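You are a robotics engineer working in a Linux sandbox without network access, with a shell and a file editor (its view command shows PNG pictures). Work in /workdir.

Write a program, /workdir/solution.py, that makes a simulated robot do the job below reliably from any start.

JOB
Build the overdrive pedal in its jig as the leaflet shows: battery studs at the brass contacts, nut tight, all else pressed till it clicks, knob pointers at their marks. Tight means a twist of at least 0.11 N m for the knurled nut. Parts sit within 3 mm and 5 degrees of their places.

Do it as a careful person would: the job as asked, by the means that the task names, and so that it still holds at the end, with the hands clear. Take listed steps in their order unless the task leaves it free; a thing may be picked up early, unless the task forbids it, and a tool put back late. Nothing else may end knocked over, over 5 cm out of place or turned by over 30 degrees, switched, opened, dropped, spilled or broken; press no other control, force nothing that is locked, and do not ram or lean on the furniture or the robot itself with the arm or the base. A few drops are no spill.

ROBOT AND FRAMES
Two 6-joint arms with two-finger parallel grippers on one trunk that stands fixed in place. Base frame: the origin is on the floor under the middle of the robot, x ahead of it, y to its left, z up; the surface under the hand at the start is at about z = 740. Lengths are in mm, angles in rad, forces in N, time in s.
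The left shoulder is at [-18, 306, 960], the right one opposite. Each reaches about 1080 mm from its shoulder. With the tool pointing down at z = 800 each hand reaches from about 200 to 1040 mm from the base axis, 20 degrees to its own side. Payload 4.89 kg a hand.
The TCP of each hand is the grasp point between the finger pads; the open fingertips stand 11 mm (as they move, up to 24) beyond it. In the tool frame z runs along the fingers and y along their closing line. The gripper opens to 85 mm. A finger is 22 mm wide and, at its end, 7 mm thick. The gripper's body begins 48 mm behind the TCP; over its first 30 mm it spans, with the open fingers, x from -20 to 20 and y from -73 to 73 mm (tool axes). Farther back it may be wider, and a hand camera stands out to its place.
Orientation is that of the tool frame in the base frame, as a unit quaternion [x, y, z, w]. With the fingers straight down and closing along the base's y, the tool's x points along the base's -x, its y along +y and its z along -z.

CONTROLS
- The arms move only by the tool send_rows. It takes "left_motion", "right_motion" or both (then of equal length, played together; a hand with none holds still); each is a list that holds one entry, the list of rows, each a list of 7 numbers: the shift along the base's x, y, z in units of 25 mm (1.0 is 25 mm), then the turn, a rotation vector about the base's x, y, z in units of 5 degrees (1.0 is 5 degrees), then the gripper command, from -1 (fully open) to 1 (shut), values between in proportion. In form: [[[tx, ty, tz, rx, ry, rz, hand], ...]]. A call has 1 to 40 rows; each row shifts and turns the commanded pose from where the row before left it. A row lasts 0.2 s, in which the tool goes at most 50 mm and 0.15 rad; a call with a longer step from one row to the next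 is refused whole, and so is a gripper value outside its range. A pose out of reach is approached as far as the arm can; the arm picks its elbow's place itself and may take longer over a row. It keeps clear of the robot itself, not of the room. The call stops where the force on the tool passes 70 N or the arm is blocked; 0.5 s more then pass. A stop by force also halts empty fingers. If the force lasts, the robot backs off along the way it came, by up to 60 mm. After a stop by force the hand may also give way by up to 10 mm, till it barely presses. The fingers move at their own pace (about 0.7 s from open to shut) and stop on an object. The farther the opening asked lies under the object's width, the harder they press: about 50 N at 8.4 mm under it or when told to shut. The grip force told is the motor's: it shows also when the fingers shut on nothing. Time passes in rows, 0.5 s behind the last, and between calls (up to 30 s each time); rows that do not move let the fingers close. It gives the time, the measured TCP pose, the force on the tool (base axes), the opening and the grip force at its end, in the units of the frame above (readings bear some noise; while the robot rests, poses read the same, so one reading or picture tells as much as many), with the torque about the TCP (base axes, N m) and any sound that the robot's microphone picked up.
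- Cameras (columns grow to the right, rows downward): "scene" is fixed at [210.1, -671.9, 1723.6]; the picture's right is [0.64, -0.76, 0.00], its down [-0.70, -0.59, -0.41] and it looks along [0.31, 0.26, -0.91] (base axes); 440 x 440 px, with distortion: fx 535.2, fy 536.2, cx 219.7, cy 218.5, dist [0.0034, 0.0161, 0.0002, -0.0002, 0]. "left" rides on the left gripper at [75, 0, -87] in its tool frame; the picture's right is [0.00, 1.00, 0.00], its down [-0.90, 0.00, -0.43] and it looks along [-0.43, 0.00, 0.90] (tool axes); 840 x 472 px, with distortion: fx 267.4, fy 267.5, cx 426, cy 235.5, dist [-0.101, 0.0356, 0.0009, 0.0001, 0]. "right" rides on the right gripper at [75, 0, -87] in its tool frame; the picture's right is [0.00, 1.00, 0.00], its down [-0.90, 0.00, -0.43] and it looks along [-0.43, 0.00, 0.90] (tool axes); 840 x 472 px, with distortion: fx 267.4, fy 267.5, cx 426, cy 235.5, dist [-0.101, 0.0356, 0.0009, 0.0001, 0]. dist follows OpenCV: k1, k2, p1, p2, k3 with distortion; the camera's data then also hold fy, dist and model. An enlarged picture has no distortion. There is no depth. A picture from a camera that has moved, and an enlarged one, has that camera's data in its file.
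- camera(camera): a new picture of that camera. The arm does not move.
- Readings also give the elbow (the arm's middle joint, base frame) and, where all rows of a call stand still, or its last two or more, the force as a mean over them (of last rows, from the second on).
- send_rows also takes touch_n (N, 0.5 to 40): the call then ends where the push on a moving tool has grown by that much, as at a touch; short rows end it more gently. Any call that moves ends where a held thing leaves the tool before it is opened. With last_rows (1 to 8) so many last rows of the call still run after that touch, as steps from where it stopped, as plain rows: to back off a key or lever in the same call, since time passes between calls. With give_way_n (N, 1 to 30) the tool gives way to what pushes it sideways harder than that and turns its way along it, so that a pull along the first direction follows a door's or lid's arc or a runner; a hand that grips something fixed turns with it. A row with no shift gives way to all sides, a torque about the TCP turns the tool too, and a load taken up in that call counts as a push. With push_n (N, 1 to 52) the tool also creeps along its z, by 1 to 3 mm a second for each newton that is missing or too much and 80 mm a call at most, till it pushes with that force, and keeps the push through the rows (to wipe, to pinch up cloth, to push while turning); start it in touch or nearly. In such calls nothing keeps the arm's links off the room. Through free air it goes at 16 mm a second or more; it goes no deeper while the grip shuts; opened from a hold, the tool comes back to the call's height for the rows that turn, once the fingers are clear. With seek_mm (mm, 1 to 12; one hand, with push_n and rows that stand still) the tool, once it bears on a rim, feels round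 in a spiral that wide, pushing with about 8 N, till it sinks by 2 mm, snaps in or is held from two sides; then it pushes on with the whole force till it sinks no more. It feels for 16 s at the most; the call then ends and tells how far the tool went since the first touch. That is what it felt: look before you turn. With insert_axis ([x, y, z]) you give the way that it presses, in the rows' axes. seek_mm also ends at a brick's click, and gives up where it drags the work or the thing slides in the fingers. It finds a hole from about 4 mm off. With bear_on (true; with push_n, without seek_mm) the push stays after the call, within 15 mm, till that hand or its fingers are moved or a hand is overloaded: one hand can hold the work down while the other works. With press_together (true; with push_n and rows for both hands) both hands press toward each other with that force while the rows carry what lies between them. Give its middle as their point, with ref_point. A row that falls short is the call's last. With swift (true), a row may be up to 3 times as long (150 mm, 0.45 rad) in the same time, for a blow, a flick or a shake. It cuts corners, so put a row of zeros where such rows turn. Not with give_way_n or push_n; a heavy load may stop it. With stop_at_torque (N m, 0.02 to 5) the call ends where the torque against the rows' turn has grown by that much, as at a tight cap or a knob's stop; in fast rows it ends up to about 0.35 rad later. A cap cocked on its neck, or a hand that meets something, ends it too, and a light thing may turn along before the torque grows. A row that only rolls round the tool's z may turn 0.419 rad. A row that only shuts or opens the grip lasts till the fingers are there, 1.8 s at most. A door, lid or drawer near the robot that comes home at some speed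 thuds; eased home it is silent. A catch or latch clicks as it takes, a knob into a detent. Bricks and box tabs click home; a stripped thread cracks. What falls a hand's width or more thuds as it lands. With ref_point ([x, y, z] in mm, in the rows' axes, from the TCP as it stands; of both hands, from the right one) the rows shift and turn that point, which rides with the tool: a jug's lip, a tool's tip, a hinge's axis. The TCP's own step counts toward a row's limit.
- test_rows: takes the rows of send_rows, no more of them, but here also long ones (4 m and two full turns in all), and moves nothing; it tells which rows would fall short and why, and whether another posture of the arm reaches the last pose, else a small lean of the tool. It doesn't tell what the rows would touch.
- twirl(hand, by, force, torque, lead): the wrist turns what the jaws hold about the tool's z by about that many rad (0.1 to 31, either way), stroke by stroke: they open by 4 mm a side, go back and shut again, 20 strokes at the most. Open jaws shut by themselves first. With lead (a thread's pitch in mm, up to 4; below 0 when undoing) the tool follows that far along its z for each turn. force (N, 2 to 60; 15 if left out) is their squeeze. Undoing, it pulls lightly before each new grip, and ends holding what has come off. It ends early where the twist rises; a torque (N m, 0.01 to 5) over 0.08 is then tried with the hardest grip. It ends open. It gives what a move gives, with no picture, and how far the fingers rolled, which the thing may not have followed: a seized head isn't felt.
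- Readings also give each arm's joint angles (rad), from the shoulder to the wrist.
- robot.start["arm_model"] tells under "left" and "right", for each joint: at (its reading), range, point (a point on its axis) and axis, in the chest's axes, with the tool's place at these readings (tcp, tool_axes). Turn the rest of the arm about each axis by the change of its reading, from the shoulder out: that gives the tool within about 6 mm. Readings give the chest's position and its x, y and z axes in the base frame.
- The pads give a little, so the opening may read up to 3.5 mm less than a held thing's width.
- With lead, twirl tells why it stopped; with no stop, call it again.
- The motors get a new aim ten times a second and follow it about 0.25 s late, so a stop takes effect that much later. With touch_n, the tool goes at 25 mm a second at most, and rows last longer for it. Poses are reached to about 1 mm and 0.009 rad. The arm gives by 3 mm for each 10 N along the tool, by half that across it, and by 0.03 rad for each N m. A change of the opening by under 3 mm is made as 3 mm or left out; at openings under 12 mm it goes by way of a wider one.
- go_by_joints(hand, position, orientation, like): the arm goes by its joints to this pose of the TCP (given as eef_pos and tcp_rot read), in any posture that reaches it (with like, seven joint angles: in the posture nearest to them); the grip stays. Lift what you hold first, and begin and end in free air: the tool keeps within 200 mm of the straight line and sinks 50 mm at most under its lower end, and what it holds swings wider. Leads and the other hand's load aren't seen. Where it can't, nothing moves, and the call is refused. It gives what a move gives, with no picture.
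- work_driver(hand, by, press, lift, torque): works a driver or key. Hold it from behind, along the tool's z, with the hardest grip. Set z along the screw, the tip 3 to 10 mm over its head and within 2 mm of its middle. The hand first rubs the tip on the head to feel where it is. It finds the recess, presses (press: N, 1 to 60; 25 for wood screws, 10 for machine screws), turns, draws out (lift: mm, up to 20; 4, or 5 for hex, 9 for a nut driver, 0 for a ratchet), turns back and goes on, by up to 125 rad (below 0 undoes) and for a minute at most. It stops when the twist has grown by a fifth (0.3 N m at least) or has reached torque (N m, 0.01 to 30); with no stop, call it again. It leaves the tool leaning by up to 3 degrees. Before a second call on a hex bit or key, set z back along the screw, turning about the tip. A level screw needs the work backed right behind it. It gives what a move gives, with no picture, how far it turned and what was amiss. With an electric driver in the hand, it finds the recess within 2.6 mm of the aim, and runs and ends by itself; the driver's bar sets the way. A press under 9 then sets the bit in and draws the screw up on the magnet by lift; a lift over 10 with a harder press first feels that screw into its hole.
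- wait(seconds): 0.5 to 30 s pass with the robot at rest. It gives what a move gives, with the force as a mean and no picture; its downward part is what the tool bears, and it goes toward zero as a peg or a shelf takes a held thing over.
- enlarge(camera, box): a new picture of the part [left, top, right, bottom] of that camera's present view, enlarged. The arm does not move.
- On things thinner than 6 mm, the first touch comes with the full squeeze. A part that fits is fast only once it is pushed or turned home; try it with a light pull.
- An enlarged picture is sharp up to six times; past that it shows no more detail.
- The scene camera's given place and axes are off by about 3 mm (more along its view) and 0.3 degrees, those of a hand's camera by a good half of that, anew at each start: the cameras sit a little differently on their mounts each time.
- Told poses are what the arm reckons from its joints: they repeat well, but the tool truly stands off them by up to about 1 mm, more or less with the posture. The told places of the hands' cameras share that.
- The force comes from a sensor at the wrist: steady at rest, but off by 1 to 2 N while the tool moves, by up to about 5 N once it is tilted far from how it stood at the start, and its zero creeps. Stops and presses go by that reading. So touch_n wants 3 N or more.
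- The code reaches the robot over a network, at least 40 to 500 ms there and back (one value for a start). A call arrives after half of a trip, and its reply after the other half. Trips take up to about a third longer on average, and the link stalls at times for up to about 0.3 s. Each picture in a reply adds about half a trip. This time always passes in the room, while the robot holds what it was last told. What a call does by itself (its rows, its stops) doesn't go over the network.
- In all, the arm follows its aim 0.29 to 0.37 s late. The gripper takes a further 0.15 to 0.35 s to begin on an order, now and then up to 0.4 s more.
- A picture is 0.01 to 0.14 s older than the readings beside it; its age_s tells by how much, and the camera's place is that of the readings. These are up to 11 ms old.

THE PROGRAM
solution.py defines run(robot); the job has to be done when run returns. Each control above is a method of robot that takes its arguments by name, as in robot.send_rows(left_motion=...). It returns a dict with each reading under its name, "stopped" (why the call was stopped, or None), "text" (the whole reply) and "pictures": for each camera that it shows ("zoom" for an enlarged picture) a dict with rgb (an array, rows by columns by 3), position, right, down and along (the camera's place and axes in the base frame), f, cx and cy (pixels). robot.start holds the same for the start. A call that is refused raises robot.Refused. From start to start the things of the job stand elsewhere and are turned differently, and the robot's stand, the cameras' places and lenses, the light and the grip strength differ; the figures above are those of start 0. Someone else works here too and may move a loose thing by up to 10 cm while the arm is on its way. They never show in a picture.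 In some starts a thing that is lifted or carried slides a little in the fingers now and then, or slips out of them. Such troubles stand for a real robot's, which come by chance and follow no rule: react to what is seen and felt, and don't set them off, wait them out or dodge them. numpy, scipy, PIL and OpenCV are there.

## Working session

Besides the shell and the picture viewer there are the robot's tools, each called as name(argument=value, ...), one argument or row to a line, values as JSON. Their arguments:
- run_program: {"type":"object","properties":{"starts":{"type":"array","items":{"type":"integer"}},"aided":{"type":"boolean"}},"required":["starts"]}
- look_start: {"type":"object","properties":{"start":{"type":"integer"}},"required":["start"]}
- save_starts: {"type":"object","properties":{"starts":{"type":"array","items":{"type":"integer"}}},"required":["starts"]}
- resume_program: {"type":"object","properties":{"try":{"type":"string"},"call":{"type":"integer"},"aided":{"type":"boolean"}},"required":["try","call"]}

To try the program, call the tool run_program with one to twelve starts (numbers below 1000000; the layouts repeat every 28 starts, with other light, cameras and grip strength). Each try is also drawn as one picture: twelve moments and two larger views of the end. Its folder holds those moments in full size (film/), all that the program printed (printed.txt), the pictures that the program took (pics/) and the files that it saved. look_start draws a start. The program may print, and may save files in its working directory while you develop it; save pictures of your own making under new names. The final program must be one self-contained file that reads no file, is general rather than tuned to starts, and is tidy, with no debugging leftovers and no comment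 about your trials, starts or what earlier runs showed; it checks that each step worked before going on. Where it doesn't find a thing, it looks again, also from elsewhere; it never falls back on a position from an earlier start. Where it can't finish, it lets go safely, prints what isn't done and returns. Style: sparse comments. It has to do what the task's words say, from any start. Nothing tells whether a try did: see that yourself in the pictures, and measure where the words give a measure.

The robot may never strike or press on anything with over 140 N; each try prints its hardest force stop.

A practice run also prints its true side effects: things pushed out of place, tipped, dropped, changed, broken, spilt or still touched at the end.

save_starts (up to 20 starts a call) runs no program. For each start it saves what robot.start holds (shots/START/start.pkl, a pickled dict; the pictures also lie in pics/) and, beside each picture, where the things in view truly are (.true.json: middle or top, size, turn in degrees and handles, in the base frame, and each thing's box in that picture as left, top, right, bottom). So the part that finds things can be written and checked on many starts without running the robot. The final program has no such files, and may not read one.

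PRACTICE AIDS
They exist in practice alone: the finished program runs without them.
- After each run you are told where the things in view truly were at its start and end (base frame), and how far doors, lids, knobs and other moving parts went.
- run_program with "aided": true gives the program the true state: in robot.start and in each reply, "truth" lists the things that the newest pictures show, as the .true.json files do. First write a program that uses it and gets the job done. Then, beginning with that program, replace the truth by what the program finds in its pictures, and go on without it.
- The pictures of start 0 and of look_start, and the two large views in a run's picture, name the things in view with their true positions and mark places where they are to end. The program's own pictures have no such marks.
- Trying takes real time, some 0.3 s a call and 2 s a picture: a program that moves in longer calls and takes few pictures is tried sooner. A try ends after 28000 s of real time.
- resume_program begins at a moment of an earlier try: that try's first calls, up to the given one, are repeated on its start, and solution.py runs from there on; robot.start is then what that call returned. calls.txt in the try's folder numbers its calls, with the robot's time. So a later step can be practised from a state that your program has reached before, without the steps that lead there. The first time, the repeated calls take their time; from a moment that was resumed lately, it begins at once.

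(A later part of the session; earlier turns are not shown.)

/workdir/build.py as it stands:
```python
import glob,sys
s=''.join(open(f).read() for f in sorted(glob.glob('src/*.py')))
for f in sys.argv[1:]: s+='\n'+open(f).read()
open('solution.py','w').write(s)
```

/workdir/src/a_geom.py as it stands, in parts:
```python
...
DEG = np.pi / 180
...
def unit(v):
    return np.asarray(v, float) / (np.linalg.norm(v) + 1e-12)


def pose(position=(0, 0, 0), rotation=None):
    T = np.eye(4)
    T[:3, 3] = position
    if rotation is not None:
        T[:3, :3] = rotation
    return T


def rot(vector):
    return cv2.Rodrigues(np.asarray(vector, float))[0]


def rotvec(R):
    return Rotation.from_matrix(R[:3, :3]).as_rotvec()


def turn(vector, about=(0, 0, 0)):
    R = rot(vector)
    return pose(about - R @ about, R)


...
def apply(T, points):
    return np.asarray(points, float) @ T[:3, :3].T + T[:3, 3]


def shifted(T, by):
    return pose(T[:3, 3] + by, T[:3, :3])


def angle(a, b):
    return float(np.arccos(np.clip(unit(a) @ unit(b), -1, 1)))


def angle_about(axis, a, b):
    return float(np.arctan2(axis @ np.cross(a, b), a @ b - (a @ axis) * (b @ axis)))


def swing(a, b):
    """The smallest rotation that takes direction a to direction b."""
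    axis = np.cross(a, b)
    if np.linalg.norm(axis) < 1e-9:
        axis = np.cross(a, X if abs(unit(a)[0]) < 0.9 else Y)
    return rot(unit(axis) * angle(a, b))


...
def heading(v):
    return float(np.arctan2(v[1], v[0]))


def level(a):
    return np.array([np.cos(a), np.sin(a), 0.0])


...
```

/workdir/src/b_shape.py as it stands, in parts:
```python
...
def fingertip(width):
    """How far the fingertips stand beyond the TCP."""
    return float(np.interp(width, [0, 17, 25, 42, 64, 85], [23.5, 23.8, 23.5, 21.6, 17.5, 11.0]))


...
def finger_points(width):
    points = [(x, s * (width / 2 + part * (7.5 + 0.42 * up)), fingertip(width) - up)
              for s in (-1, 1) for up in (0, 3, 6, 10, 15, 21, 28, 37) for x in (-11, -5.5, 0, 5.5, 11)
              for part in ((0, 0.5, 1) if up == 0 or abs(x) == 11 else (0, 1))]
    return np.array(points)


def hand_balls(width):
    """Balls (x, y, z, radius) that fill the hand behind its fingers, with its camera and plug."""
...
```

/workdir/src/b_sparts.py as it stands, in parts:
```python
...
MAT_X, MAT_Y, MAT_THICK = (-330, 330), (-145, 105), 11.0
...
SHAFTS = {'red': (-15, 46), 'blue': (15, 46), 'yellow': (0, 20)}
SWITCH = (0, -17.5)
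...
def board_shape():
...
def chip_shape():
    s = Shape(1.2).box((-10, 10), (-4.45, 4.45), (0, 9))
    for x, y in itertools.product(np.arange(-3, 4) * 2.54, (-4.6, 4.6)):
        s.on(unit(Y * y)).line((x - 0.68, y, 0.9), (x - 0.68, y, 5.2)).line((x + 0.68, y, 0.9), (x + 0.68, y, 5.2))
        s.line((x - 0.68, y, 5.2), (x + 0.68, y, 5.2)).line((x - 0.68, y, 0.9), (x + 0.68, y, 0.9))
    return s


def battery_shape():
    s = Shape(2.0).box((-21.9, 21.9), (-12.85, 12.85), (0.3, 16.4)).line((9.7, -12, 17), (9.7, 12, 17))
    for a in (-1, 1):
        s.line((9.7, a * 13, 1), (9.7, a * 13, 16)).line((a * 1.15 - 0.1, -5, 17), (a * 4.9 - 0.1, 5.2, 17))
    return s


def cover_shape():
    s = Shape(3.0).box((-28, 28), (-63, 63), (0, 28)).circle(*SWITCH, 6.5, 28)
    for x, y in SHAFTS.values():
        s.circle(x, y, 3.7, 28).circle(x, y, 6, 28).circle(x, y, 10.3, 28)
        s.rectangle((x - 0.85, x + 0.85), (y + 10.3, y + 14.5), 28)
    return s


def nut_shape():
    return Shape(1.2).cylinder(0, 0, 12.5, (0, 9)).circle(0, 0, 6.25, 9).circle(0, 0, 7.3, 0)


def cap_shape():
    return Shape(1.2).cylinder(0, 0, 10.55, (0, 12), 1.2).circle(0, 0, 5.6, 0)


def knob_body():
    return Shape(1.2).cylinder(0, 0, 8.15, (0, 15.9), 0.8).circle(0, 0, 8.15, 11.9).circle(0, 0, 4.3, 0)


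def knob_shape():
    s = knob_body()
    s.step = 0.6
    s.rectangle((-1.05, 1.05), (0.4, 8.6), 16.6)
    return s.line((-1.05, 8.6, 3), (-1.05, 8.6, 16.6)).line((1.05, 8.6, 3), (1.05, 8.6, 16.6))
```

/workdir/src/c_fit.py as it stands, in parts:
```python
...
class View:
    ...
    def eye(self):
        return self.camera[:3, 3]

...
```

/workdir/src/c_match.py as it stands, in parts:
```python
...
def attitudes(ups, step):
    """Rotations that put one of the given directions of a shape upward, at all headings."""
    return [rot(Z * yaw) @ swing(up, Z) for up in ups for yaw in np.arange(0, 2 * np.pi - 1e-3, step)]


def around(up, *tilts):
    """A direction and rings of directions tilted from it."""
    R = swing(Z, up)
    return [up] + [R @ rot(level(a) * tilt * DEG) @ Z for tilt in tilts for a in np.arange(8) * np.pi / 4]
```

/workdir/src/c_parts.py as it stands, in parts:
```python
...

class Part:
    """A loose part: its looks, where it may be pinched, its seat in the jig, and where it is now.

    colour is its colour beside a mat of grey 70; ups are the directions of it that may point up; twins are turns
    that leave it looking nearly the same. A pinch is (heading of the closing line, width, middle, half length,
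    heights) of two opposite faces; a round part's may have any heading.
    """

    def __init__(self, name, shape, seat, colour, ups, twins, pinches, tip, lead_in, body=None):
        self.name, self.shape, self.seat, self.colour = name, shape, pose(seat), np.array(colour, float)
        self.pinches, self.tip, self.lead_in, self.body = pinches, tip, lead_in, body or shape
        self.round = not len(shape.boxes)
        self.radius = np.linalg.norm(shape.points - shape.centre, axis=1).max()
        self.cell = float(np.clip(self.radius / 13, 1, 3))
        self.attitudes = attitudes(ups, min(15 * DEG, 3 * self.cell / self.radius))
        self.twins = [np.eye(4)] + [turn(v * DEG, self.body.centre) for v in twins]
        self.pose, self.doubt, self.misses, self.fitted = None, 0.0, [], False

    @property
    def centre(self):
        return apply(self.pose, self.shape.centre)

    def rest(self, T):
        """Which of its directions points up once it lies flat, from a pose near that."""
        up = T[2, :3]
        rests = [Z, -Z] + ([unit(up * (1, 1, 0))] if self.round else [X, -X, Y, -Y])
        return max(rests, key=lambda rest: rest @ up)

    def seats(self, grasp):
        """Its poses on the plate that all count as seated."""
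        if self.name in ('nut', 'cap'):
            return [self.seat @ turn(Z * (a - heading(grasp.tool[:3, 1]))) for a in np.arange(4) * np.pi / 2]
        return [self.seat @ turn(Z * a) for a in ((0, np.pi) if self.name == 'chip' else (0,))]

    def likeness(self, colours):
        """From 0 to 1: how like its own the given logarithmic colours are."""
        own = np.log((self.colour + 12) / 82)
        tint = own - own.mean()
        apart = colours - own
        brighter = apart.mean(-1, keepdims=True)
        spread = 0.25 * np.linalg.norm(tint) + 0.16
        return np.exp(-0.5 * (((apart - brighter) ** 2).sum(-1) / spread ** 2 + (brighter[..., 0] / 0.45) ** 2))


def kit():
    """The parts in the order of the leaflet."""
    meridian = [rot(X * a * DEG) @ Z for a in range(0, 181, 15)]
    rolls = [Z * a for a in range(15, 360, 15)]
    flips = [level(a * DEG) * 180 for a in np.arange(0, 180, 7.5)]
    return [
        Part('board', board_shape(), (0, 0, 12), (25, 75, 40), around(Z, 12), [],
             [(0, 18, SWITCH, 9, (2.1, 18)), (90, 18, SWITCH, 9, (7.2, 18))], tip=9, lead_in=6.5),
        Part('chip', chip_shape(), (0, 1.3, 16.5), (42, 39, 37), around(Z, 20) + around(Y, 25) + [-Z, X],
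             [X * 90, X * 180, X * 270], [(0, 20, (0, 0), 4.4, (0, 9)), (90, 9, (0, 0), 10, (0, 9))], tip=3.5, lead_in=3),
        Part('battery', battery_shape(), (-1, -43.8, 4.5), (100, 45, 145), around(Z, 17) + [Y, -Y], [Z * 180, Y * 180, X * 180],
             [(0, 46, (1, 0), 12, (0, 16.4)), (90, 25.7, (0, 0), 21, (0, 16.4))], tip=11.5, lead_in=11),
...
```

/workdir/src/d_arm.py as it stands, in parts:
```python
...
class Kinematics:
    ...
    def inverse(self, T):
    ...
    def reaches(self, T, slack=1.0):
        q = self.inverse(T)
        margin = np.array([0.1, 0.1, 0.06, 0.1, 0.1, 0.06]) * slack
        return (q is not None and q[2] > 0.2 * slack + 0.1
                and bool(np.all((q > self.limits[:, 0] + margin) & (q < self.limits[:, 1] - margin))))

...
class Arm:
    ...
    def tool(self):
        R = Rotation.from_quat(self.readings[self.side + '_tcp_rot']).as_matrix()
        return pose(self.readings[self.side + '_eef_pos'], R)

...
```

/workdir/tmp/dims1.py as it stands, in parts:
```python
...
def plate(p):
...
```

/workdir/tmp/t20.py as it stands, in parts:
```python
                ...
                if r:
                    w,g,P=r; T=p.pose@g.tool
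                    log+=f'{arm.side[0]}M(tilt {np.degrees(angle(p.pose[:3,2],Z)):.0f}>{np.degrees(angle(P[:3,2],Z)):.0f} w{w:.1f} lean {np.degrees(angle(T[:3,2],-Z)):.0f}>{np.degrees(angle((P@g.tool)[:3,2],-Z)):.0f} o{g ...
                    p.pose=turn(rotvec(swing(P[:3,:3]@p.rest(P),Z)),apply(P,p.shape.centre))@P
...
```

```bash
cd /workdir && cat dev/collect2.py; grep -v PIC runs/014_start11/printed.txt | cut -c1-300 | head; cat runs/009_start23/printed.txt | cut -c1-330
```

```text
def run(robot):
    B=Bench(robot); rd=B.arms[0].readings
    TR={t['name']:t for t in robot.start['truth']}
    def upd():
        for t in rd.get('truth',[]): TR[t['name']]=t
    LAY=LAYOUT[min(LAYOUT,key=lambda k:np.abs(np.array(k)-robot.start['left_eef_pos']).sum())]
    J=flat(LAY[0],LAY[1],751,LAY[2]*DEG); far=heading(J[:3,1])
    B.jig=J
    A=B.arms[0]; B.use(A); n=0
    def log(tag,*a): print('PIC',tag,*a,'|',round(A.width,1),rd['t'])
    for x in (-160,160):
        T=B.stand(A,[apply(J,(x*k,y,400)) for k in (1,.6) for y in (-180,-230)],[far],(10,20,30))
        B.travel(T,85)
        A.call('camera',camera='right'); log('wide'); upd()
        for p in itertools.product((-300,0,300),(-105,115)):
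            A.view(apply(J,(*p,0)),135); log('tile'); upd()
    t=TR['pedal leaflet']; B.leaflet=flat(*t['centre'][:2],740,t['yaw']*DEG)
    for yaw,eye in ((-60,(-110,-65,180)),(0,(0,-30,220)),(60,(110,-65,180))):
        T=B.stand(A,[apply(J,eye)],[far+yaw*DEG],(0,10,20,30))
        if T is None: print('no stand',yaw); continue
        B.travel(T); A.view(J[:3,3],85); log('jig'); upd()
    names=['circuit board','amplifier chip','block battery','pedal cover','knurled nut','foot switch cap','red knob','blue knob','yellow knob']
    names=sorted([k for k in names if k in TR],key=lambda k:-apply(inv(J),TR[k]['centre'])[0])
    for k in names:
        rad={'circuit board':60,'pedal cover':75,'block battery':36}.get(k,22)
        if not (TR[k]['tilt']>3 or 'chip' in k or (hash((round(TR[k]['centre'][0]),7))%3==0)): continue
        for side in (1,-1):
            c=np.array(TR[k]['centre'])
            yaws=[far,far+.5,far-.5,far+1,far-1]
            T=None
            for lean in (0,12,24,36):
                for yaw in yaws:
                    if T is None: T=B.stand(A,[c+rot(Z*yaw)@(-50-2.5*lean,side*105,175)],[yaw],(lean,))
            if T is None: print('no stand',k); continue
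            try: B.travel(T)
            except Trouble as e: print(k,e); continue
            A.view(c,rad); upd(); log('part',k,TR[k])
    print('TRUTH',TR)
TRUTH {'block battery': {'name': 'block battery', 'centre': [568.0, 293.0, 759.0], 'size': [46.0, 26.0, 17.0], 'yaw': -95.0, 'tilt': 0, 'foot_top_z': [751.0, 768.0]}, 'circuit board': {'name': 'circuit board', 'centre': [510.0, 149.0, 771.0], 'size': [46.0, 81.0, 43.0], 'yaw': -81.0, 'tilt': 13, 'fo
jig [ 516.26 -520.15  751.43] yaw -90.1 tilt 0.0 [ 76.22   0.14 -87.78]
===== circuit board 10.2
seen [ 472.8  -378.65  750.93] yaw -178.8 tilt 0.1 (0.5814903000749537, 311)
grip  [t 20.6 F [-0.7, 0.4, -0.5] w 18.0 ff 53.0]
held shift [-0.53  0.69 -0.02] yaw -1.6 tilt 0.3 (0.549377316831201, 95)
jig shift [ 0.34  0.12 -0.03] yaw 0.0 tilt 0.0 (0.5531765689329771, 65)
hover [-0.13  1.02  8.92] yaw 0.0 tilt 0.5
touch [0.07 0.82 0.42] yaw 0.0 tilt 0.5 stopped in row 5 (right hand): the force on the tool changed by as much as was asked; the commanded pose now lies on the row's line, as far along as the tool got [t 27.5 F [-0.4, -0.3, 0.2] w 18.0 ff 52.9]
push 15 [ 0.43  0.84 -0.09] yaw 0.0 tilt 0.9  [t 29.2 F [-3.9, 1.0, 12.8] w 18.0 ff 53.3]
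push 45 [ 0.59  0.94 -0.49] yaw 0.0 tilt 0.9  [t 30.9 F [-9.5, 3.8, 45.0] w 18.0 ff 52.9]
final [ 0.02  0.34 13.77] yaw 0.2 tilt 0.2 (0.592939921638527, 204) [{'name': 'circuit board', 'centre': [531.0, -521.0, 786.0], 'size': [46.0, 81.0, 43.0], 'yaw': -90.0, 'tilt': 0, 'foot_top_z': [764.0, 807.0]}]
===== amplifier chip 34.1
seen [ 378.22 -501.49  751.03] yaw -111.6 tilt 0.1 (0.7579537065844286, 153)
grip  [t 39.9 F [0.0, -0.2, -0.6] w 20.1 ff 52.7]
held shift [-0.43  0.87  0.07] yaw -0.1 tilt 0.7 (0.315982957144047, 119)
jig shift [ 0.1   0.63 -0.15] yaw 0.3 tilt 0.0 (0.48381842656211316, 353)
hover [-0.23 -0.37  8.  ] yaw -0.1 tilt 0.2
touch [-0.65  0.09  2.61] yaw -0.1 tilt 0.3 stopped in row 3 (right hand): the force on the tool changed by as much as was asked; the commanded pose now lies on the row's line, as far along as the tool got [t 44.4 F [0.3, -0.6, 3.1] w 20.1 ff 52.2]
push 15 [-0.39  0.44  2.21] yaw -0.1 tilt 0.2  [t 46.1 F [-2.3, -0.1, 14.0] w 20.1 ff 52.7]
push 45 [ 0.01  0.14 -1.49] yaw -0.1 tilt 0.2 heard: snap, snap [t 47.8 F [-7.5, 2.9, 40.7] w 20.1 ff 52.0]
final [-0.04  1.3  16.58] yaw -0.3 tilt 1.3 (0.6770791582077963, 47) [{'name': 'amplifier chip', 'centre': [518.0, -520.0, 773.0], 'size': [20.0, 9.0, 9.0], 'yaw': -90.0, 'tilt': 0, 'foot_top_z': [768.0, 777.0]}]
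===== block battery 51.5
seen [ 524.29 -228.08  750.79] yaw 123.4 tilt 0.2 (0.641708002255968, 138)
grip  [t 58.8 F [-0.4, -0.4, 2.6] w 45.9 ff 52.5]
held shift [ 0.15 -0.24 -0.62] yaw -0.2 tilt 0.5 (0.5639205947953397, 126)
jig shift [ 0.36 -0.17 -0.24] yaw 0.1 tilt 0.0 (0.5635925636639415, 213)
hover [ 0.85  0.17 14.11] yaw -0.4 tilt 0.1
touch [ 0.11 -0.14  0.3 ] yaw -0.4 tilt 0.1 stopped in row 7 (right hand): the force on the tool changed by as much as was asked; the commanded pose now lies on the row's line, as far along as the tool got [t 69.4 F [0.7, -0.4, 1.0] w 45.9 ff 52.4]
push 15 [ 0.18 -0.04 -0.2 ] yaw -0.4 tilt 0.6  [t 71.1 F [-2.3, 2.1, 13.3] w 45.9 ff 52.4]
push 45 [ 0.18  0.26 -0.3 ] yaw -0.6 tilt 0.9  [t 72.8 F [-8.2, 6.3, 45.4] w 45.9 ff 52.6]
final [ -1.14 -43.59   3.04] yaw -0.2 tilt 0.5 (0.7153701277671948, 94) [{'name': 'block battery', 'centre': [474.0, -521.0, 764.0], 'size': [46.0, 26.0, 17.0], 'yaw': -90.0, 'tilt': 0, 'foot_top_z': [756.0, 773.0]}]
===== pedal cover 76.1
seen [ 458.41 -635.55  751.67] yaw -25.4 tilt 0.1 (0.7465445016018167, 225)
grip  [t 88.1 F [0.1, 0.0, -0.1] w 56.1 ff 51.5]
held shift [ 0.21 -0.33  0.11] yaw -0.0 tilt 0.2 (0.6969913614982179, 65)
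jig shift [0. 0. 0.] yaw -0.0 tilt 0.0 (0.0, 0)
hover [ 0.85 -0.62 53.05] yaw -0.2 tilt 0.4
touch [ 0.86 -0.13  2.25] yaw -0.2 tilt 0.3 stopped in row 23 (right hand): the force on the tool changed by as much as was asked; the commanded pose now lies on the row's line, as far along as the tool got [t 97.5 F [-0.5, -0.3, 0.5] w 56.1 ff 52.7]
push 15 [ 0.65 -0.06  0.95] yaw -0.2 tilt 0.1 heard: snap [t 99.2 F [-3.1, 0.2, 12.7] w 56.1 ff 52.6]
push 45 [0.93 0.28 0.45] yaw -0.2 tilt 0.5  [t 100.9 F [-8.6, 3.0, 43.0] w 56.1 ff 53.1]
final [ 0.78 -0.14  5.62] yaw -0.2 tilt 0.6 (0.6793695524740884, 195) [{'name': 'pedal cover', 'centre': [517.0, -521.0, 770.0], 'size': [56.0, 126.0, 28.0], 'yaw': -90.0, 'tilt': 0, 'foot_top_z': [756.0, 784.0]}]
===== knurled nut 104.1
seen [ 436.73 -730.87  751.21] yaw -90.1 tilt 0.3 (0.7780242671932251, 145)
grip  [t 110.3 F [-0.2, -0.3, 0.2] w 24.8 ff 53.3]
held shift [-0.93  0.13  0.24] yaw 0.0 tilt 0.6 (0.7564981823837188, 110)
jig shift [0.85 0.58 0.17] yaw -0.2 tilt 0.0 (0.5700384710365399, 105)
hover [ 0.09 -0.13 25.25] yaw 0.0 tilt 0.2
touch [ 0.09 -0.03  9.85] yaw 0.0 tilt 0.2 stopped in row 8 (right hand): the force on the tool changed by as much as was asked; the commanded pose now lies on the row's line, as far along as the tool got [t 116.1 F [-0.2, -0.3, 0.5] w 24.8 ff 52.9]
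push [-0.01  0.12  9.65] yaw -0.1 tilt 0.3  [t 117.4 F [-2.4, 1.1, 7.8] w 24.8 ff 53.0]
twirl [-0.14 -0.29  7.14] yaw 179.9 tilt 0.7 fingers rolled: 18.85 | strokes: 7 [t 184.3 F [-0.5, 0.1, 0.0] w 37.5 ff 0.1]
twirl [-0.64  0.21  5.65] yaw 179.9 tilt 0.2 fingers rolled: 15.708 | strokes: 6 [t 248.8 F [-0.5, 0.0, -0.9] w 37.5 ff 0.1]
twirl [-0.57  0.29  5.94] yaw -119.1 tilt 0.5 heard: pop, pop | fingers rolled: 2.234 | strokes: 3 | stopped: the twist at the wrist rose to the torque asked for [t 275.3 F [0.0, -0.7, -0.1] w 37.2 ff 0.1]
final [ -0.33 -17.62  34.42] yaw 0.1 tilt 1.4 (0.6578531395889535, 135) [{'name': 'knurled nut', 'centre': [499.0, -521.0, 790.0], 'size': [25.0, 25.0, 9.0], 'yaw': -90.0, 'tilt': 0, 'foot_top_z': [786.0, 795.0]}]
===== foot switch cap 277.0
seen [ 467.66 -784.62  751.  ] yaw -90.1 tilt 0.1 (0.7328796437203191, 149)
grip  [t 285.4 F [0.3, 0.0, 0.3] w 20.8 ff 52.4]
held shift [-0.19  0.12  0.2 ] yaw -0.0 tilt 0.4 (0.6783301414373302, 113)
jig shift [0.38 1.08 0.21] yaw 0.3 tilt 0.0 (0.5089600707950259, 187)
hover [ 0.07  0.12 10.85] yaw 0.0 tilt 0.1
touch [ 0.27 -0.07  3.25] yaw 0.0 tilt 0.1 stopped in row 6 (right hand): the force on the tool changed by as much as was asked; the commanded pose now lies on the row's line, as far along as the tool got [t 290.9 F [-1.1, 0.0, 1.7] w 20.8 ff 53.1]
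push 15 [ 0.22 -0.47  2.25] yaw 0.0 tilt 0.1  [t 292.6 F [-5.0, 0.6, 14.7] w 20.8 ff 52.8]
push 45 [ 0.42  0.08 -5.25] yaw 0.0 tilt 0.1 heard: snap [t 294.3 F [-8.4, 3.0, 37.8] w 20.5 ff 52.9]
final [  0.08 -17.77  47.92] yaw -0.3 tilt 0.3 (0.7517884026745354, 149) [{'name': 'foot switch cap', 'centre': [499.0, -521.0, 805.0], 'size': [21.0, 21.0, 12.0], 'yaw': -111.0, 'tilt': 0, 'foot_top_z': [799.0, 811.0]}]
===== red knob 297.5
seen [ 550.47 -716.68  751.29] yaw -106.9 tilt 0.2 (0.7242200863517915, 233)
grip  [t 305.6 F [0.5, 0.1, 0.1] w 16.4 ff 52.6]
held shift [0.51 0.35 0.28] yaw 0.2 tilt 0.6 (0.5692813240739134, 133)
jig shift [ 0.35  0.52 -0.08] yaw 0.0 tilt 0.0 (0.4252715114940746, 434)
hover [-0.27 -0.57 15.33] yaw -0.2 tilt 0.5
touch [-0.34  0.69  2.83] yaw -0.2 tilt 0.4 stopped in row 7 (right hand): the force on the tool changed by as much as was asked; the commanded pose now lies on the row's line, as far along as the tool got [t 311.2 F [0.0, -0.6, 2.4] w 16.4 ff 53.0]
push 15 [-0.47  2.17  1.63] yaw -0.2 tilt 0.4  [t 312.9 F [2.1, 1.3, 14.2] w 16.4 ff 52.8]
push 45 [ 0.31  2.   -1.17] yaw -0.1 tilt 0.3 heard: snap [t 314.6 F [-4.2, 0.5, 41.8] w 16.7 ff 52.1]
final [-15.27  46.33  37.28] yaw 1.5 tilt 0.3 (0.6957425587135047, 233) [{'name': 'red knob', 'centre': [563.0, -506.0, 795.0], 'size': [16.0, 16.0, 16.0], 'yaw': -92.0, 'tilt': 0, 'foot_top_z': [787.0, 803.0]}]
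===== blue knob 318.2
seen [ 605.45 -720.39  751.25] yaw 157.9 tilt 0.2 (0.6879572142633216, 233)
grip  [t 325.2 F [-0.7, 0.4, 0.3] w 16.4 ff 52.4]
held shift [-0.91 -0.4   0.39] yaw -0.0 tilt 0.9 (0.5381331538968475, 136)
jig shift [-0.39  0.31  0.12] yaw -0.1 tilt 0.2 (0.3944862089142657, 582)
hover [ 0.18 -0.35 14.45] yaw 0.2 tilt 0.2
touch [1.2  0.46 2.85] yaw 0.2 tilt 0.2 stopped in row 7 (right hand): the force on the tool changed by as much as was asked; the commanded pose now lies on the row's line, as far along as the tool got [t 332.9 F [-0.4, 0.1, 2.0] w 16.4 ff 52.8]
push 15 [1.92 1.88 1.26] yaw 0.2 tilt 0.5  [t 334.6 F [2.6, -1.5, 14.9] w 16.4 ff 53.2]
push 45 [ 1.51  1.71 -1.65] yaw 0.2 tilt 0.5 heard: snap [t 336.3 F [-2.6, 1.1, 41.6] w 16.7 ff 53.4]
final [15.13 45.95 35.91] yaw 1.1 tilt 1.2 (0.5782135719166401, 231) [{'name': 'blue knob', 'centre': [563.0, -536.0, 795.0], 'size': [16.0, 16.0, 16.0], 'yaw': -87.0, 'tilt': 0, 'foot_top_z': [787.0, 803.0]}]
===== yellow knob 340.6
seen [ 530.75 -789.78  751.24] yaw 177.1 tilt 0.3 (0.68135463094259, 195)
grip  [t 350.6 F [-0.2, -0.2, 0.1] w 16.4 ff 52.5]
held shift [0.11 0.65 0.4 ] yaw 0.0 tilt 0.5 (0.47957863427402664, 148)
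jig shift [0.76 1.1  0.33] yaw 0.0 tilt 0.0 (0.44238481158371534, 247)
hover [1.000e-02 1.000e-02 1.457e+01] yaw 0.0 tilt 0.3
touch [0.41 0.31 3.47] yaw 0.0 tilt 0.3 stopped in row 7 (right hand): the force on the tool changed by as much as was asked; the commanded pose now lies on the row's line, as far along as the tool got [t 357.4 F [-0.2, 0.1, 0.4] w 16.4 ff 52.8]
push 15 [0.57 0.67 3.07] yaw 0.0 tilt 0.3  [t 359.1 F [-3.3, 1.5, 15.5] w 16.4 ff 52.6]
push 45 [ 0.57  0.42 -0.93] yaw 0.0 tilt 0.3 heard: snap, snap, snap [t 360.8 F [-8.0, 3.3, 39.8] w 16.4 ff 52.6]
final [ 0.11 19.62 34.7 ] yaw 0.4 tilt 0.1 (0.6035092575302061, 195) [{'name': 'yellow knob', 'centre': [537.0, -521.0, 794.0], 'size': [16.0, 16.0, 16.0], 'yaw': -90.0, 'tilt': 0, 'foot_top_z': [786.0, 802.0]}]
```

```bash
cd /workdir && python3 - <<'E'
s=open('src/c_parts.py').read()
a=s.index('class Part:'); b=s.index('    @property\n    def centre')
s=s[:a]+'''class Part:
    """A loose part: its looks, how it is handled, its seat on the plate, and where it is now.

    colour is its colour beside a mat of grey 70; ups are the directions of it that may point up; twins are turns
    that leave it looking nearly the same. A pinch is (closing line, width, middle, half sides) of two opposite
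    faces; a round part's may have any heading. tip is the fingertips' height on it. Above its seat it may meet a rim
    at lead_in, and should go freely down to catch. press is a point to press on, with the opening for that.
    """

    def __init__(self, name, shape, seat, colour, ups, twins, pinches, tip, lead_in, catch, press=None, body=None):
        self.name, self.shape, self.seat, self.colour = name, shape, pose(seat), np.array(colour, float)
        self.pinches, self.tip, self.lead_in, self.catch, self.press = pinches, tip, lead_in, catch, press
        self.body, self.round = body or shape, not len(shape.boxes)
        self.radius = np.linalg.norm(shape.points - shape.centre, axis=1).max()
        self.cell = float(np.clip(self.radius / 13, 1, 3))
        self.attitudes = attitudes(ups, min(15 * DEG, 3 * self.cell / self.radius))
        self.twins = [np.eye(4)] + [turn(v * DEG, self.body.centre) for v in twins]
        self.pose, self.doubt, self.misses, self.fitted = None, 0.0, [], False

'''+s[b:]
a=s.index("    return [\n        Part('board'")
s=s[:a]+'''    return [
        Part('board', board_shape(), (0, 0, 12), (25, 75, 40), around(Z, 12), [],
             [(X, 18, (*SWITCH, 10), (0, 9, 8)), (Y, 18, (*SWITCH, 12.6), (9, 0, 5.4))],
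             tip=9, lead_in=6.5, catch=1, press=((0, -1, 2.1), 27)),
        Part('chip', chip_shape(), (0, 1.3, 16.5), (42, 39, 37), around(Z, 20) + around(Y, 25) + [-Z, X],
             [X * 90, X * 180, X * 270],
             [(X, 20, Z * 4.5, (0, 4.4, 4.5)), (Y, 9, Z * 4.5, (10, 0, 4.5)), (Z, 9, Z * 4.5, (10, 4.4, 0))],
             tip=3.5, lead_in=3, catch=2.6),
        Part('battery', battery_shape(), (-1, -43.8, 4.5), (100, 45, 145), around(Z, 17) + [Y, -Y],
             [Z * 180, Y * 180, X * 180],
             [(X, 46, (1, 0, 8.2), (0, 12, 8.2)), (Y, 25.7, Z * 8.2, (21, 0, 8.2)), (Z, 16.4, Z * 8.2, (21, 12, 0))],
             tip=11.5, lead_in=11, catch=0),
        Part('cover', cover_shape(), (0, 0, 4.5), (25, 110, 110), around(Z, 13), [Z * 180],
             [(X, 56, Z * 14, (0, 45, 14))], tip=15, lead_in=51, catch=2.2, press=((0, 2.6, 28), 0)),
        Part('nut', nut_shape(), (*SWITCH, 33.4), (110, 75, 20), meridian[:7], [X * 180],
             [(X, 25, Z * 4.5, Z * 4.5)], tip=2.5, lead_in=22, catch=9),
        Part('cap', cap_shape(), (*SWITCH, 46.5), (135, 135, 135), meridian, [X * 180],
             [(X, 21, Z * 5.5, Z * 5.5)], tip=2.5, lead_in=9, catch=2.7, press=(Z * 12, 0)),
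        *(Part(f'{name} knob', knob_shape(), (*SHAFTS[name], 34), colour, meridian, rolls + flips,
               [(X, 16.3, Z * 7.5, Z * 7.5)], tip=5, lead_in=13, catch=2.7, press=(Z * 16, 0), body=knob_body())
          for name, colour in (('red', (165, 25, 30)), ('blue', (35, 75, 155)), ('yellow', (195, 160, 25))))]


'''
open('src/c_parts.py','w').write(s)
E
cat > src/g_grasp.py <<'E'
# ---------------------------------------------------------------- choosing grasps

class Grasp:
    """A way to hold a part. tool is the tool's pose in the part's frame, pick its pose on the bench."""

    def __init__(self, arm, closing, approach, tip, width, where):
        axes = np.column_stack([np.cross(closing, approach), closing, approach])
        self.arm, self.width = arm, width
        self.tool = pose(tip - approach * fingertip(width), axes)
        self.pick = where @ self.tool
        self.opening = self.release = None


def closings(part):
    """Each closing line of a part, both ways round, with the width, the middle and points of its faces."""
    for line, width, middle, halves in part.pinches:
        face = np.array(list(itertools.product(*(np.linspace(-h, h, 2 * int(min(h, 7)) + 1) for h in halves))))
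        headings = heading(part.pose[2]) + np.arange(90, 450, 15) * DEG
        for closing in map(level, headings) if part.round else (line, -line):
            yield closing, width, np.array(middle, float), face


def upward(T):
    """The steepest way up that slides between the pads."""
    return unit(Z - T[:3, 1] * T[2, 1])


class Planner(Scout):
    """Chooses how to take a part: straight to its seat, or first to a better place and attitude."""

    def __init__(self, robot):
        super().__init__(robot)
        self.random, self.setbacks = np.random.default_rng(0), 0

    def whim(self):
        """Noise for the scores, so that a plan that failed is not bound to be chosen again."""
        return self.random.normal() * min(self.setbacks, 3) * 0.5

    def room(self, arm, T, width, lift=50, spares=(10.5, 8.5, 6.5, 4.5)):
        """The widest opening that the fingers have room for at a pose, or None if the hand cannot be there."""
        if not (arm.kin.reaches(T) and arm.kin.reaches(shifted(T, upward(T) * lift))):
            return None
        hand = hand_balls(width)
        balls = np.vstack([np.column_stack([apply(T, hand[:, :3]), hand[:, 3]]), arm.kin.balls(T)])
        if (self.gaps(balls[:, :3]) - balls[:, 3]).min() < 4:
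            return None
        for spare in spares:
            points = finger_points(width + spare) * (0.87 + 0.03 * min(spare, 10), 1, 1)
            if self.gaps(apply(T, points + Z * (fingertip(width) - fingertip(width + spare)))).min() > 0.5:
                return width + spare
        return None

    def to_seat(self, part, arm):
        """The best grasp from above that also has room at the seat, with the part's pose on the plate."""
        best = -np.inf, None
        for closing, width, middle, face in closings(part):
            if closing[2]:
                continue
            side = np.cross(Z, closing)
            half = (face @ side).max()
            offsets = np.linspace(-1, 1, 7) * max(0.6 * half, 11 - half) if half else [0]
            for along, higher in itertools.product(offsets, (0, 1.5)):
                grasp = Grasp(arm, closing, -Z, middle * (1, 1, 0) + side * along + Z * (part.tip + higher), width, part.pose)
                grasp.opening = self.room(arm, grasp.pick, width) if grasp.pick[2, 2] < -0.5 else None
                for seat in part.seats(grasp) if grasp.opening else ():
                    place = self.plate @ seat @ grasp.tool
                    release = self.room(arm, place, width, part.lead_in + 30)
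                    if release:
                        rolls = np.diff([arm.kin.inverse(T)[5] for T in (arm.aim, grasp.pick, place)])
                        score = 0.5 * grasp.opening + 0.35 * release - 0.85 * width + self.whim()
                        score -= 0.08 * abs(along) + 0.4 * higher + 0.15 * np.abs(rolls).sum()
                        if score > best[0]:
                            best, grasp.release = (score, (grasp, seat)), release
        return best[1]

    def turnings(self, part):
        """Grasps from any side: the worth of each place for the fingertips, and what is to point up when let go."""
        points, up, small = part.shape.points, part.pose[2, :3], part.radius < 30
        across, deep = (g.reshape(-1, 1) for g in np.meshgrid(np.arange(-15, 15.1, 1.25), np.arange(-4, 12.1, 0.8)))
        for closing, width, middle, face in closings(part):
            normal = X if closing[2] else Z
            side = np.cross(normal, closing)
            goals = [goal for goal in (normal, -normal, side, -side) if goal[2] > 0.5 or (goal[2] == 0 and up[2] < 0.5)]
            for a in np.arange(0, 360, 6) * DEG if abs(closing @ up) < 0.5 else ():
                approach = rot(closing * a) @ normal
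                if approach @ up > -0.3 or (not small and approach[2] > -0.75):
                    continue
                wide = np.cross(closing, approach)
                tips = middle + across * wide + deep * approach
                held = (np.abs(face @ wide - across) < 10.2) & (face @ approach < deep - 0.7)
                count = held.sum(1, keepdims=True) + 1e-9
                hold = np.sqrt(12 * np.maximum(held @ face ** 2 / count - (held @ face / count) ** 2, 0).sum(1))
                firm = np.minimum(hold, 9) + 0.5 * np.log(count[:, 0] / count.max()) - 0.03 * np.abs(across[:, 0])
                for goal in goals:
                    steady = 0.55 * small * np.arctan2(np.ptp(points @ np.cross(closing, goal)), np.ptp(points @ goal))
                    for share in np.linspace(-1, 1, 7) if small else [0]:
                        then = rot(closing * share * steady) @ goal
                        above = np.min([tips @ v - 11 * abs(wide @ v) - (points @ v).min() for v in (up, then)], axis=0)
                        usable = (above > 0.9) & (hold > 3.5)
                        if usable.any() and approach @ then < -0.3:
                            cost = 20 * (goal[2] == 0) + 2.5 * share ** 2 + self.whim()
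                            cost += angle(approach, -up) ** 2 + angle(approach, -then) ** 2
                            worths = firm + 0.6 * np.minimum(above, 4) - cost
                            yield worths[usable], tips[usable], closing, approach, width, then

    def free_spots(self, part, arm):
        """Points of the mat within easy reach and with room around them for a part, those near the jig first."""
        ring = np.array([level(a * 30 * DEG) * r * (part.radius + 18) + Z * 6 for a in range(12) for r in (0.3, 0.65, 1)])
        spots = [(x, y, 0) for x, y in itertools.product(range(-270, 271, 30), range(-110, 71, 30))
                 if abs(x) < MAT_X[1] - part.radius and abs(y + 20) < 130 - part.radius]
        spots.sort(key=lambda spot: np.hypot(spot[0], spot[1] + 80) + 30 * self.whim())
        return [spot for spot in apply(self.jig, spots)
                if np.linalg.norm((spot - arm.kin.base)[:2]) < 880 and self.gaps(spot + ring, part).min() > 5][:8]

    def landing(self, part, grasp, then, spots):
        """A pose on the mat, with the given direction up, in which the hand has room to leave the part."""
        R = swing(then, Z)
        first = heading(grasp.pick[:3, 1]) - heading(R @ grasp.tool[:3, 1])
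        for spot, step in itertools.product(spots, sorted(range(-5, 7), key=abs)):
            P = pose(spot, rot(Z * (first + step * 30 * DEG)) @ R)
            P = shifted(P, -(P[:3, :3] @ part.shape.centre) * (1, 1, 0) - Z * (part.shape.points @ then).min())
            if self.room(grasp.arm, P @ grasp.tool, grasp.width, spares=[8.5]):
                return P
        return None

    def takings(self, part, arm, worths, tips, closing, approach, width):
        """For one direction of the hand, the grasps with the most room: as the part lies, or levelling it."""
        corners = np.array(list(itertools.product((-11.5, 0, 11.5), np.array([-8, 0, 8]) + width / 2 + 3, (0, -8))))
        corners = np.vstack([corners, corners * (1, -1, 1)]) @ (np.cross(closing, approach), closing, approach)
        line = part.pose[:3, :3] @ closing
        levelled = turn(rotvec(swing(line, line * (1, 1, 0))), part.centre) @ part.pose
        for where, slack in [(part.pose, 0)] + [(levelled, abs(line[2]) * 30)] * (0.08 < abs(line[2]) < 0.4):
            if arm.kin.reaches(Grasp(arm, closing, approach, tips[0], width, where).pick, 0):
                gaps = self.gaps(apply(where, (tips[:, None] + corners).reshape(-1, 3)), part).reshape(len(tips), -1).min(1)
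                scores = np.where(gaps > 0.6, worths - 0.7 * np.maximum(2.5 - gaps, 0) - 0.4 * slack, -np.inf)
                grasp = Grasp(arm, closing, approach, tips[scores.argmax()], width, where)
                yield scores.max(), grasp, np.array([10.5, 8.5, 6.5, 4.5]) + slack

    def to_mat(self, part, arm):
        """The best way to set a part down in the open and nearer to upright: its worth, the grasp and the new pose."""
        spots, hopeless, best = self.free_spots(part, arm), set(), (-np.inf, None, None)
        for worths, tips, closing, approach, width, then in sorted(self.turnings(part), key=lambda t: -t[0].max()):
            better = worths > best[0] + 0.3
            lean = round(angle_about(closing, -then, approach) / (3 * DEG))
            if lean in hopeless or not better.any():
                continue
            for score, grasp, spares in self.takings(part, arm, worths[better], tips[better], closing, approach, width):
                grasp.opening = self.room(arm, grasp.pick, width, spares=spares) if score > best[0] else None
                if grasp.opening:
                    P = self.landing(part, grasp, then, spots)
                    if P is None:
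                        hopeless.add(lean)
                    else:
                        best, grasp.release = (score, grasp, P), width + 8.5
        return best


E
python3 build.py; sed -i 's/                if r:\n                    w,g/XX/' tmp/t20.py; python3 - <<'E'
s=open('/workdir/tmp/t20.py').read()
s=s.replace("                if r:\n                    w,g,P=r; T=p.pose@g.tool","                if r[1]:\n                    w,g,P=r; T=g.pick")
open('/workdir/tmp/t20.py','w').write(s)
E
(./py tmp/t20.py 0 3 4 5 6 7 8 9 10 11 12 13 > tmp/o1.txt 2>&1 & ./py tmp/t20.py 14 16 17 18 19 20 22 24 25 26 27 > tmp/o2.txt 2>&1; wait; cat tmp/o1.txt tmp/o2.txt)
```

```text
Traceback (most recent call last):
  File "/workdir/tmp/t20.py", line 16, in <module>
    r=B.to_mat(p,arm)
  File "/workdir/solution.py", line 1439, in to_mat
    for score, grasp, spares in self.takings(part, arm, worths[better], tips[better], closing, approach, width):
                                ~~~~~~~~~~~~^^^^^^^^^^^^^^^^^^^^^^^^^^^^^^^^^^^^^^^^^^^^^^^^^^^^^^^^^^^^^^^^^^^
  File "/workdir/solution.py", line 1424, in takings
    for where, slack in [(part.pose, 0)] + [(levelled, abs(line[2]) * 30)] * (0.08 < abs(line[2]) < 0.4):
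                                           ~~~~~~~~~~~~~~~~~~~~~~~~~~~~~~~~^~~~~~~~~~~~~~~~~~~~~~~~~~~~~
TypeError: can't multiply sequence by non-int of type 'numpy.bool'
Traceback (most recent call last):
  File "/workdir/tmp/t20.py", line 16, in <module>
    r=B.to_mat(p,arm)
  File "/workdir/solution.py", line 1439, in to_mat
    for score, grasp, spares in self.takings(part, arm, worths[better], tips[better], closing, approach, width):
                                ~~~~~~~~~~~~^^^^^^^^^^^^^^^^^^^^^^^^^^^^^^^^^^^^^^^^^^^^^^^^^^^^^^^^^^^^^^^^^^^
  File "/workdir/solution.py", line 1424, in takings
    for where, slack in [(part.pose, 0)] + [(levelled, abs(line[2]) * 30)] * (0.08 < abs(line[2]) < 0.4):
                                           ~~~~~~~~~~~~~~~~~~~~~~~~~~~~~~~~^~~~~~~~~~~~~~~~~~~~~~~~~~~~~
TypeError: can't multiply sequence by non-int of type 'numpy.bool'
```

```bash
cd /workdir && sed -i 's/\* (0.08 < abs(line\[2\]) < 0.4):/* bool(0.08 < abs(line[2]) < 0.4):/' src/g_grasp.py && python3 build.py && (./py tmp/t20.py 0 3 4 5 6 7 8 9 10 11 12 13 > tmp/o1.txt 2>&1 & ./py tmp/t20.py 14 16 17 18 19 20 22 24 25 26 27 > tmp/o2.txt 2>&1; wait; cat tmp/o1.txt tmp/o2.txt)
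```

```text
0 . | . | . | . | . | . | . | blue rM(tilt 89>90 w-8.6 lean 1>0 o10.5)rM(tilt 90>8 w8.6 lean 12>70 o10.5)rS(o10.5) 3.3s | .
3 . | . | . | . | . | cap rS(o6.5) 0.3s | . | . | .
4 . | chip rM(tilt 179>90 w-11.6 lean 66>24 o10.5)rM(tilt 90>12 w9.3 lean 42>36 o10.5)rS(o10.5) 1.2s | . | . | . | cap rM(tilt 0>0 w8.9 lean 12>12 o10.5)rS(o10.5) 1.4s | . | blue rM(tilt 178>107 w-11.6 lean 54>19 o10.5)rM(tilt 90>8 w8.6 lean 12>70 o10.5)rS(o10.5) 1.9s | yell rM(tilt 0>0 w11.1 lean 6>6 o10.5)rS(o10.5) 1.1s
5 . | . | . | . | nut rM(tilt 44>26 w7.1 lean 20>16 o8.5)rS(o10.5) 4.6s | . | . | . | .
6 . | chip rM(tilt 0>0 w9.5 lean 0>0 o8.5)rS(o10.5) 1.7s | . | . | . | cap rM(tilt 30>11 w10.3 lean 19>1 o10.5)rS(o10.5) 1.6s | . | . | .
7 . | chip rM(tilt 0>0 w10.6 lean 0>0 o10.5)rS(o10.5) 1.1s | . | . | . | . | . | . | .
8 . | . | . | . | . | cap rM(tilt 180>95 w-12.0 lean 66>19 o10.5)rM(tilt 90>22 w9.0 lean 12>56 o10.5)rS(o10.5) 2.0s | . | . | .
9 boar rM(tilt 15>0 w11.1 lean 9>6 o10.5)rS(o10.5) 0.7s | chip rM(tilt 0>0 w10.8 lean 0>0 o10.5)rS(o10.5) 1.1s | . | . | . | cap rS(o4.5) 0.3s | . | . | .
10 . | . | . | . | . | . | . | blue rM(tilt 0>0 w10.9 lean 12>12 o10.5)rS(o10.5) 0.9s | yell rM(tilt 0>0 w10.7 lean 18>18 o10.5)rS(o10.5) 1.0s
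11 boar lS(o10.5) 0.4s | chip lS(o10.5) 0.5s | batt lS(o10.5) 0.2s | cove lS(o10.5) 0.1s | . | cap rM(tilt 177>95 w-12.6 lean 66>19 o6.5)rM(tilt 90>22 w9.0 lean 12>56 o10.5)rS(o10.5) 2.0s | red  lS(o10.5) 0.4s | blue lM(tilt 0>0 w10.3 lean 30>30 o10.5)lS(o10.5) 1.1s | yell lM(tilt 0>0 w10.3 lean 30>30 o10.5)lS(o10.5) 1.1s
12 . | chip rM(tilt 90>90 w-9.1 lean 0>0 o10.5)rM(tilt 90>17 w7.0 lean 6>67 o10.5)rS(o10.5) 1.2s | . | cove rM(tilt 17>0 w7.6 lean 0>0 o19.3)rS(o10.5) 0.9s | nut rM(tilt 88>26 w9.0 lean 58>4 o6.5)rS(o10.5) 1.4s | cap rS(o6.5) 0.3s | . | . | .
13 . | . | . | . | . | cap rM(tilt 0>0 w8.2 lean 24>24 o10.5)rS(o10.5) 1.6s | . | blue rM(tilt 0>0 w10.7 lean 18>18 o10.5)rS(o10.5) 1.0s | .
14 . | . | . | . | . | . | . | . | yell rM(tilt 86>8 w9.1 lean 8>70 o10.5)rS(o10.5) 0.8s
16 . | . | . | . | nut rM(tilt 33>26 w9.3 lean 15>22 o4.5)rS(o10.5) 1.7s | . | . | . | .
17 . | . | . | . | . | . | . | blue rM(tilt 0>0 w11.1 lean 6>6 o10.5)rS(o10.5) 1.1s | yell rM(tilt 0>0 w10.9 lean 12>12 o10.5)rS(o10.5) 1.0s
18 boar rM(tilt 12>0 w10.8 lean 0>12 o10.5)rS(o10.5) 1.4s | . | . | . | . | . | . | . | .
19 . | chip rM(tilt 90>24 w8.2 lean 1>66 o10.5)rS(o10.5) 1.0s | . | . | . | cap rM(tilt 0>0 w7.9 lean 30>30 o10.5)rS(o10.5) 1.8s | . | . | yell rM(tilt 0>0 w11.1 lean 6>6 o10.5)rS(o10.5) 1.1s
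20 . | . | . | . | nut rS(o6.5) 0.3s | . | . | . | .
22 boar lS(o10.5) 0.3s | chip lM(tilt 0>0 w10.8 lean 0>0 o10.5)lS(o10.5) 1.5s | batt lS(o10.5) 0.2s | cove lS(o10.5) 0.1s | . | . | . | blue rM(tilt 0>0 w10.7 lean 18>18 o10.5)rS(o10.5) 1.0s | yell rM(tilt 0>0 w8.6 lean 36>36 o4.5)rS(o10.5) 2.1s
24 . | . | . | . | . | cap rM(tilt 28>11 w9.3 lean 14>13 o10.5)rS(o10.5) 2.7s | . | . | .
25 . | . | . | . | . | . | . | . | yell rM(tilt 0>0 w11.1 lean 6>6 o10.5)rS(o10.5) 0.9s
26 boar rM(tilt 12>0 w10.6 lean 6>6 o10.5)rS(o10.5) 1.5s | . | . | . | . | cap rM(tilt 40>11 w6.3 lean 13>37 o10.5)rS(o10.5) 3.0s | . | blue rM(tilt 0>0 w10.1 lean 24>24 o10.5)rS(o10.5) 1.0s | yell rM(tilt 0>0 w10.9 lean 12>12 o10.5)rS(o10.5) 1.0s
27 boar rM(tilt 13>0 w10.7 lean 7>6 o10.5)rS(o10.5) 1.4s | . | . | . | . | . | . | blue rM(tilt 90>25 w6.2 lean 15>65 o4.5)rS(o10.5) 1.3s | yell rM(tilt 0>0 w10.9 lean 0>0 o10.5)rS(o10.5) 1.1s
```

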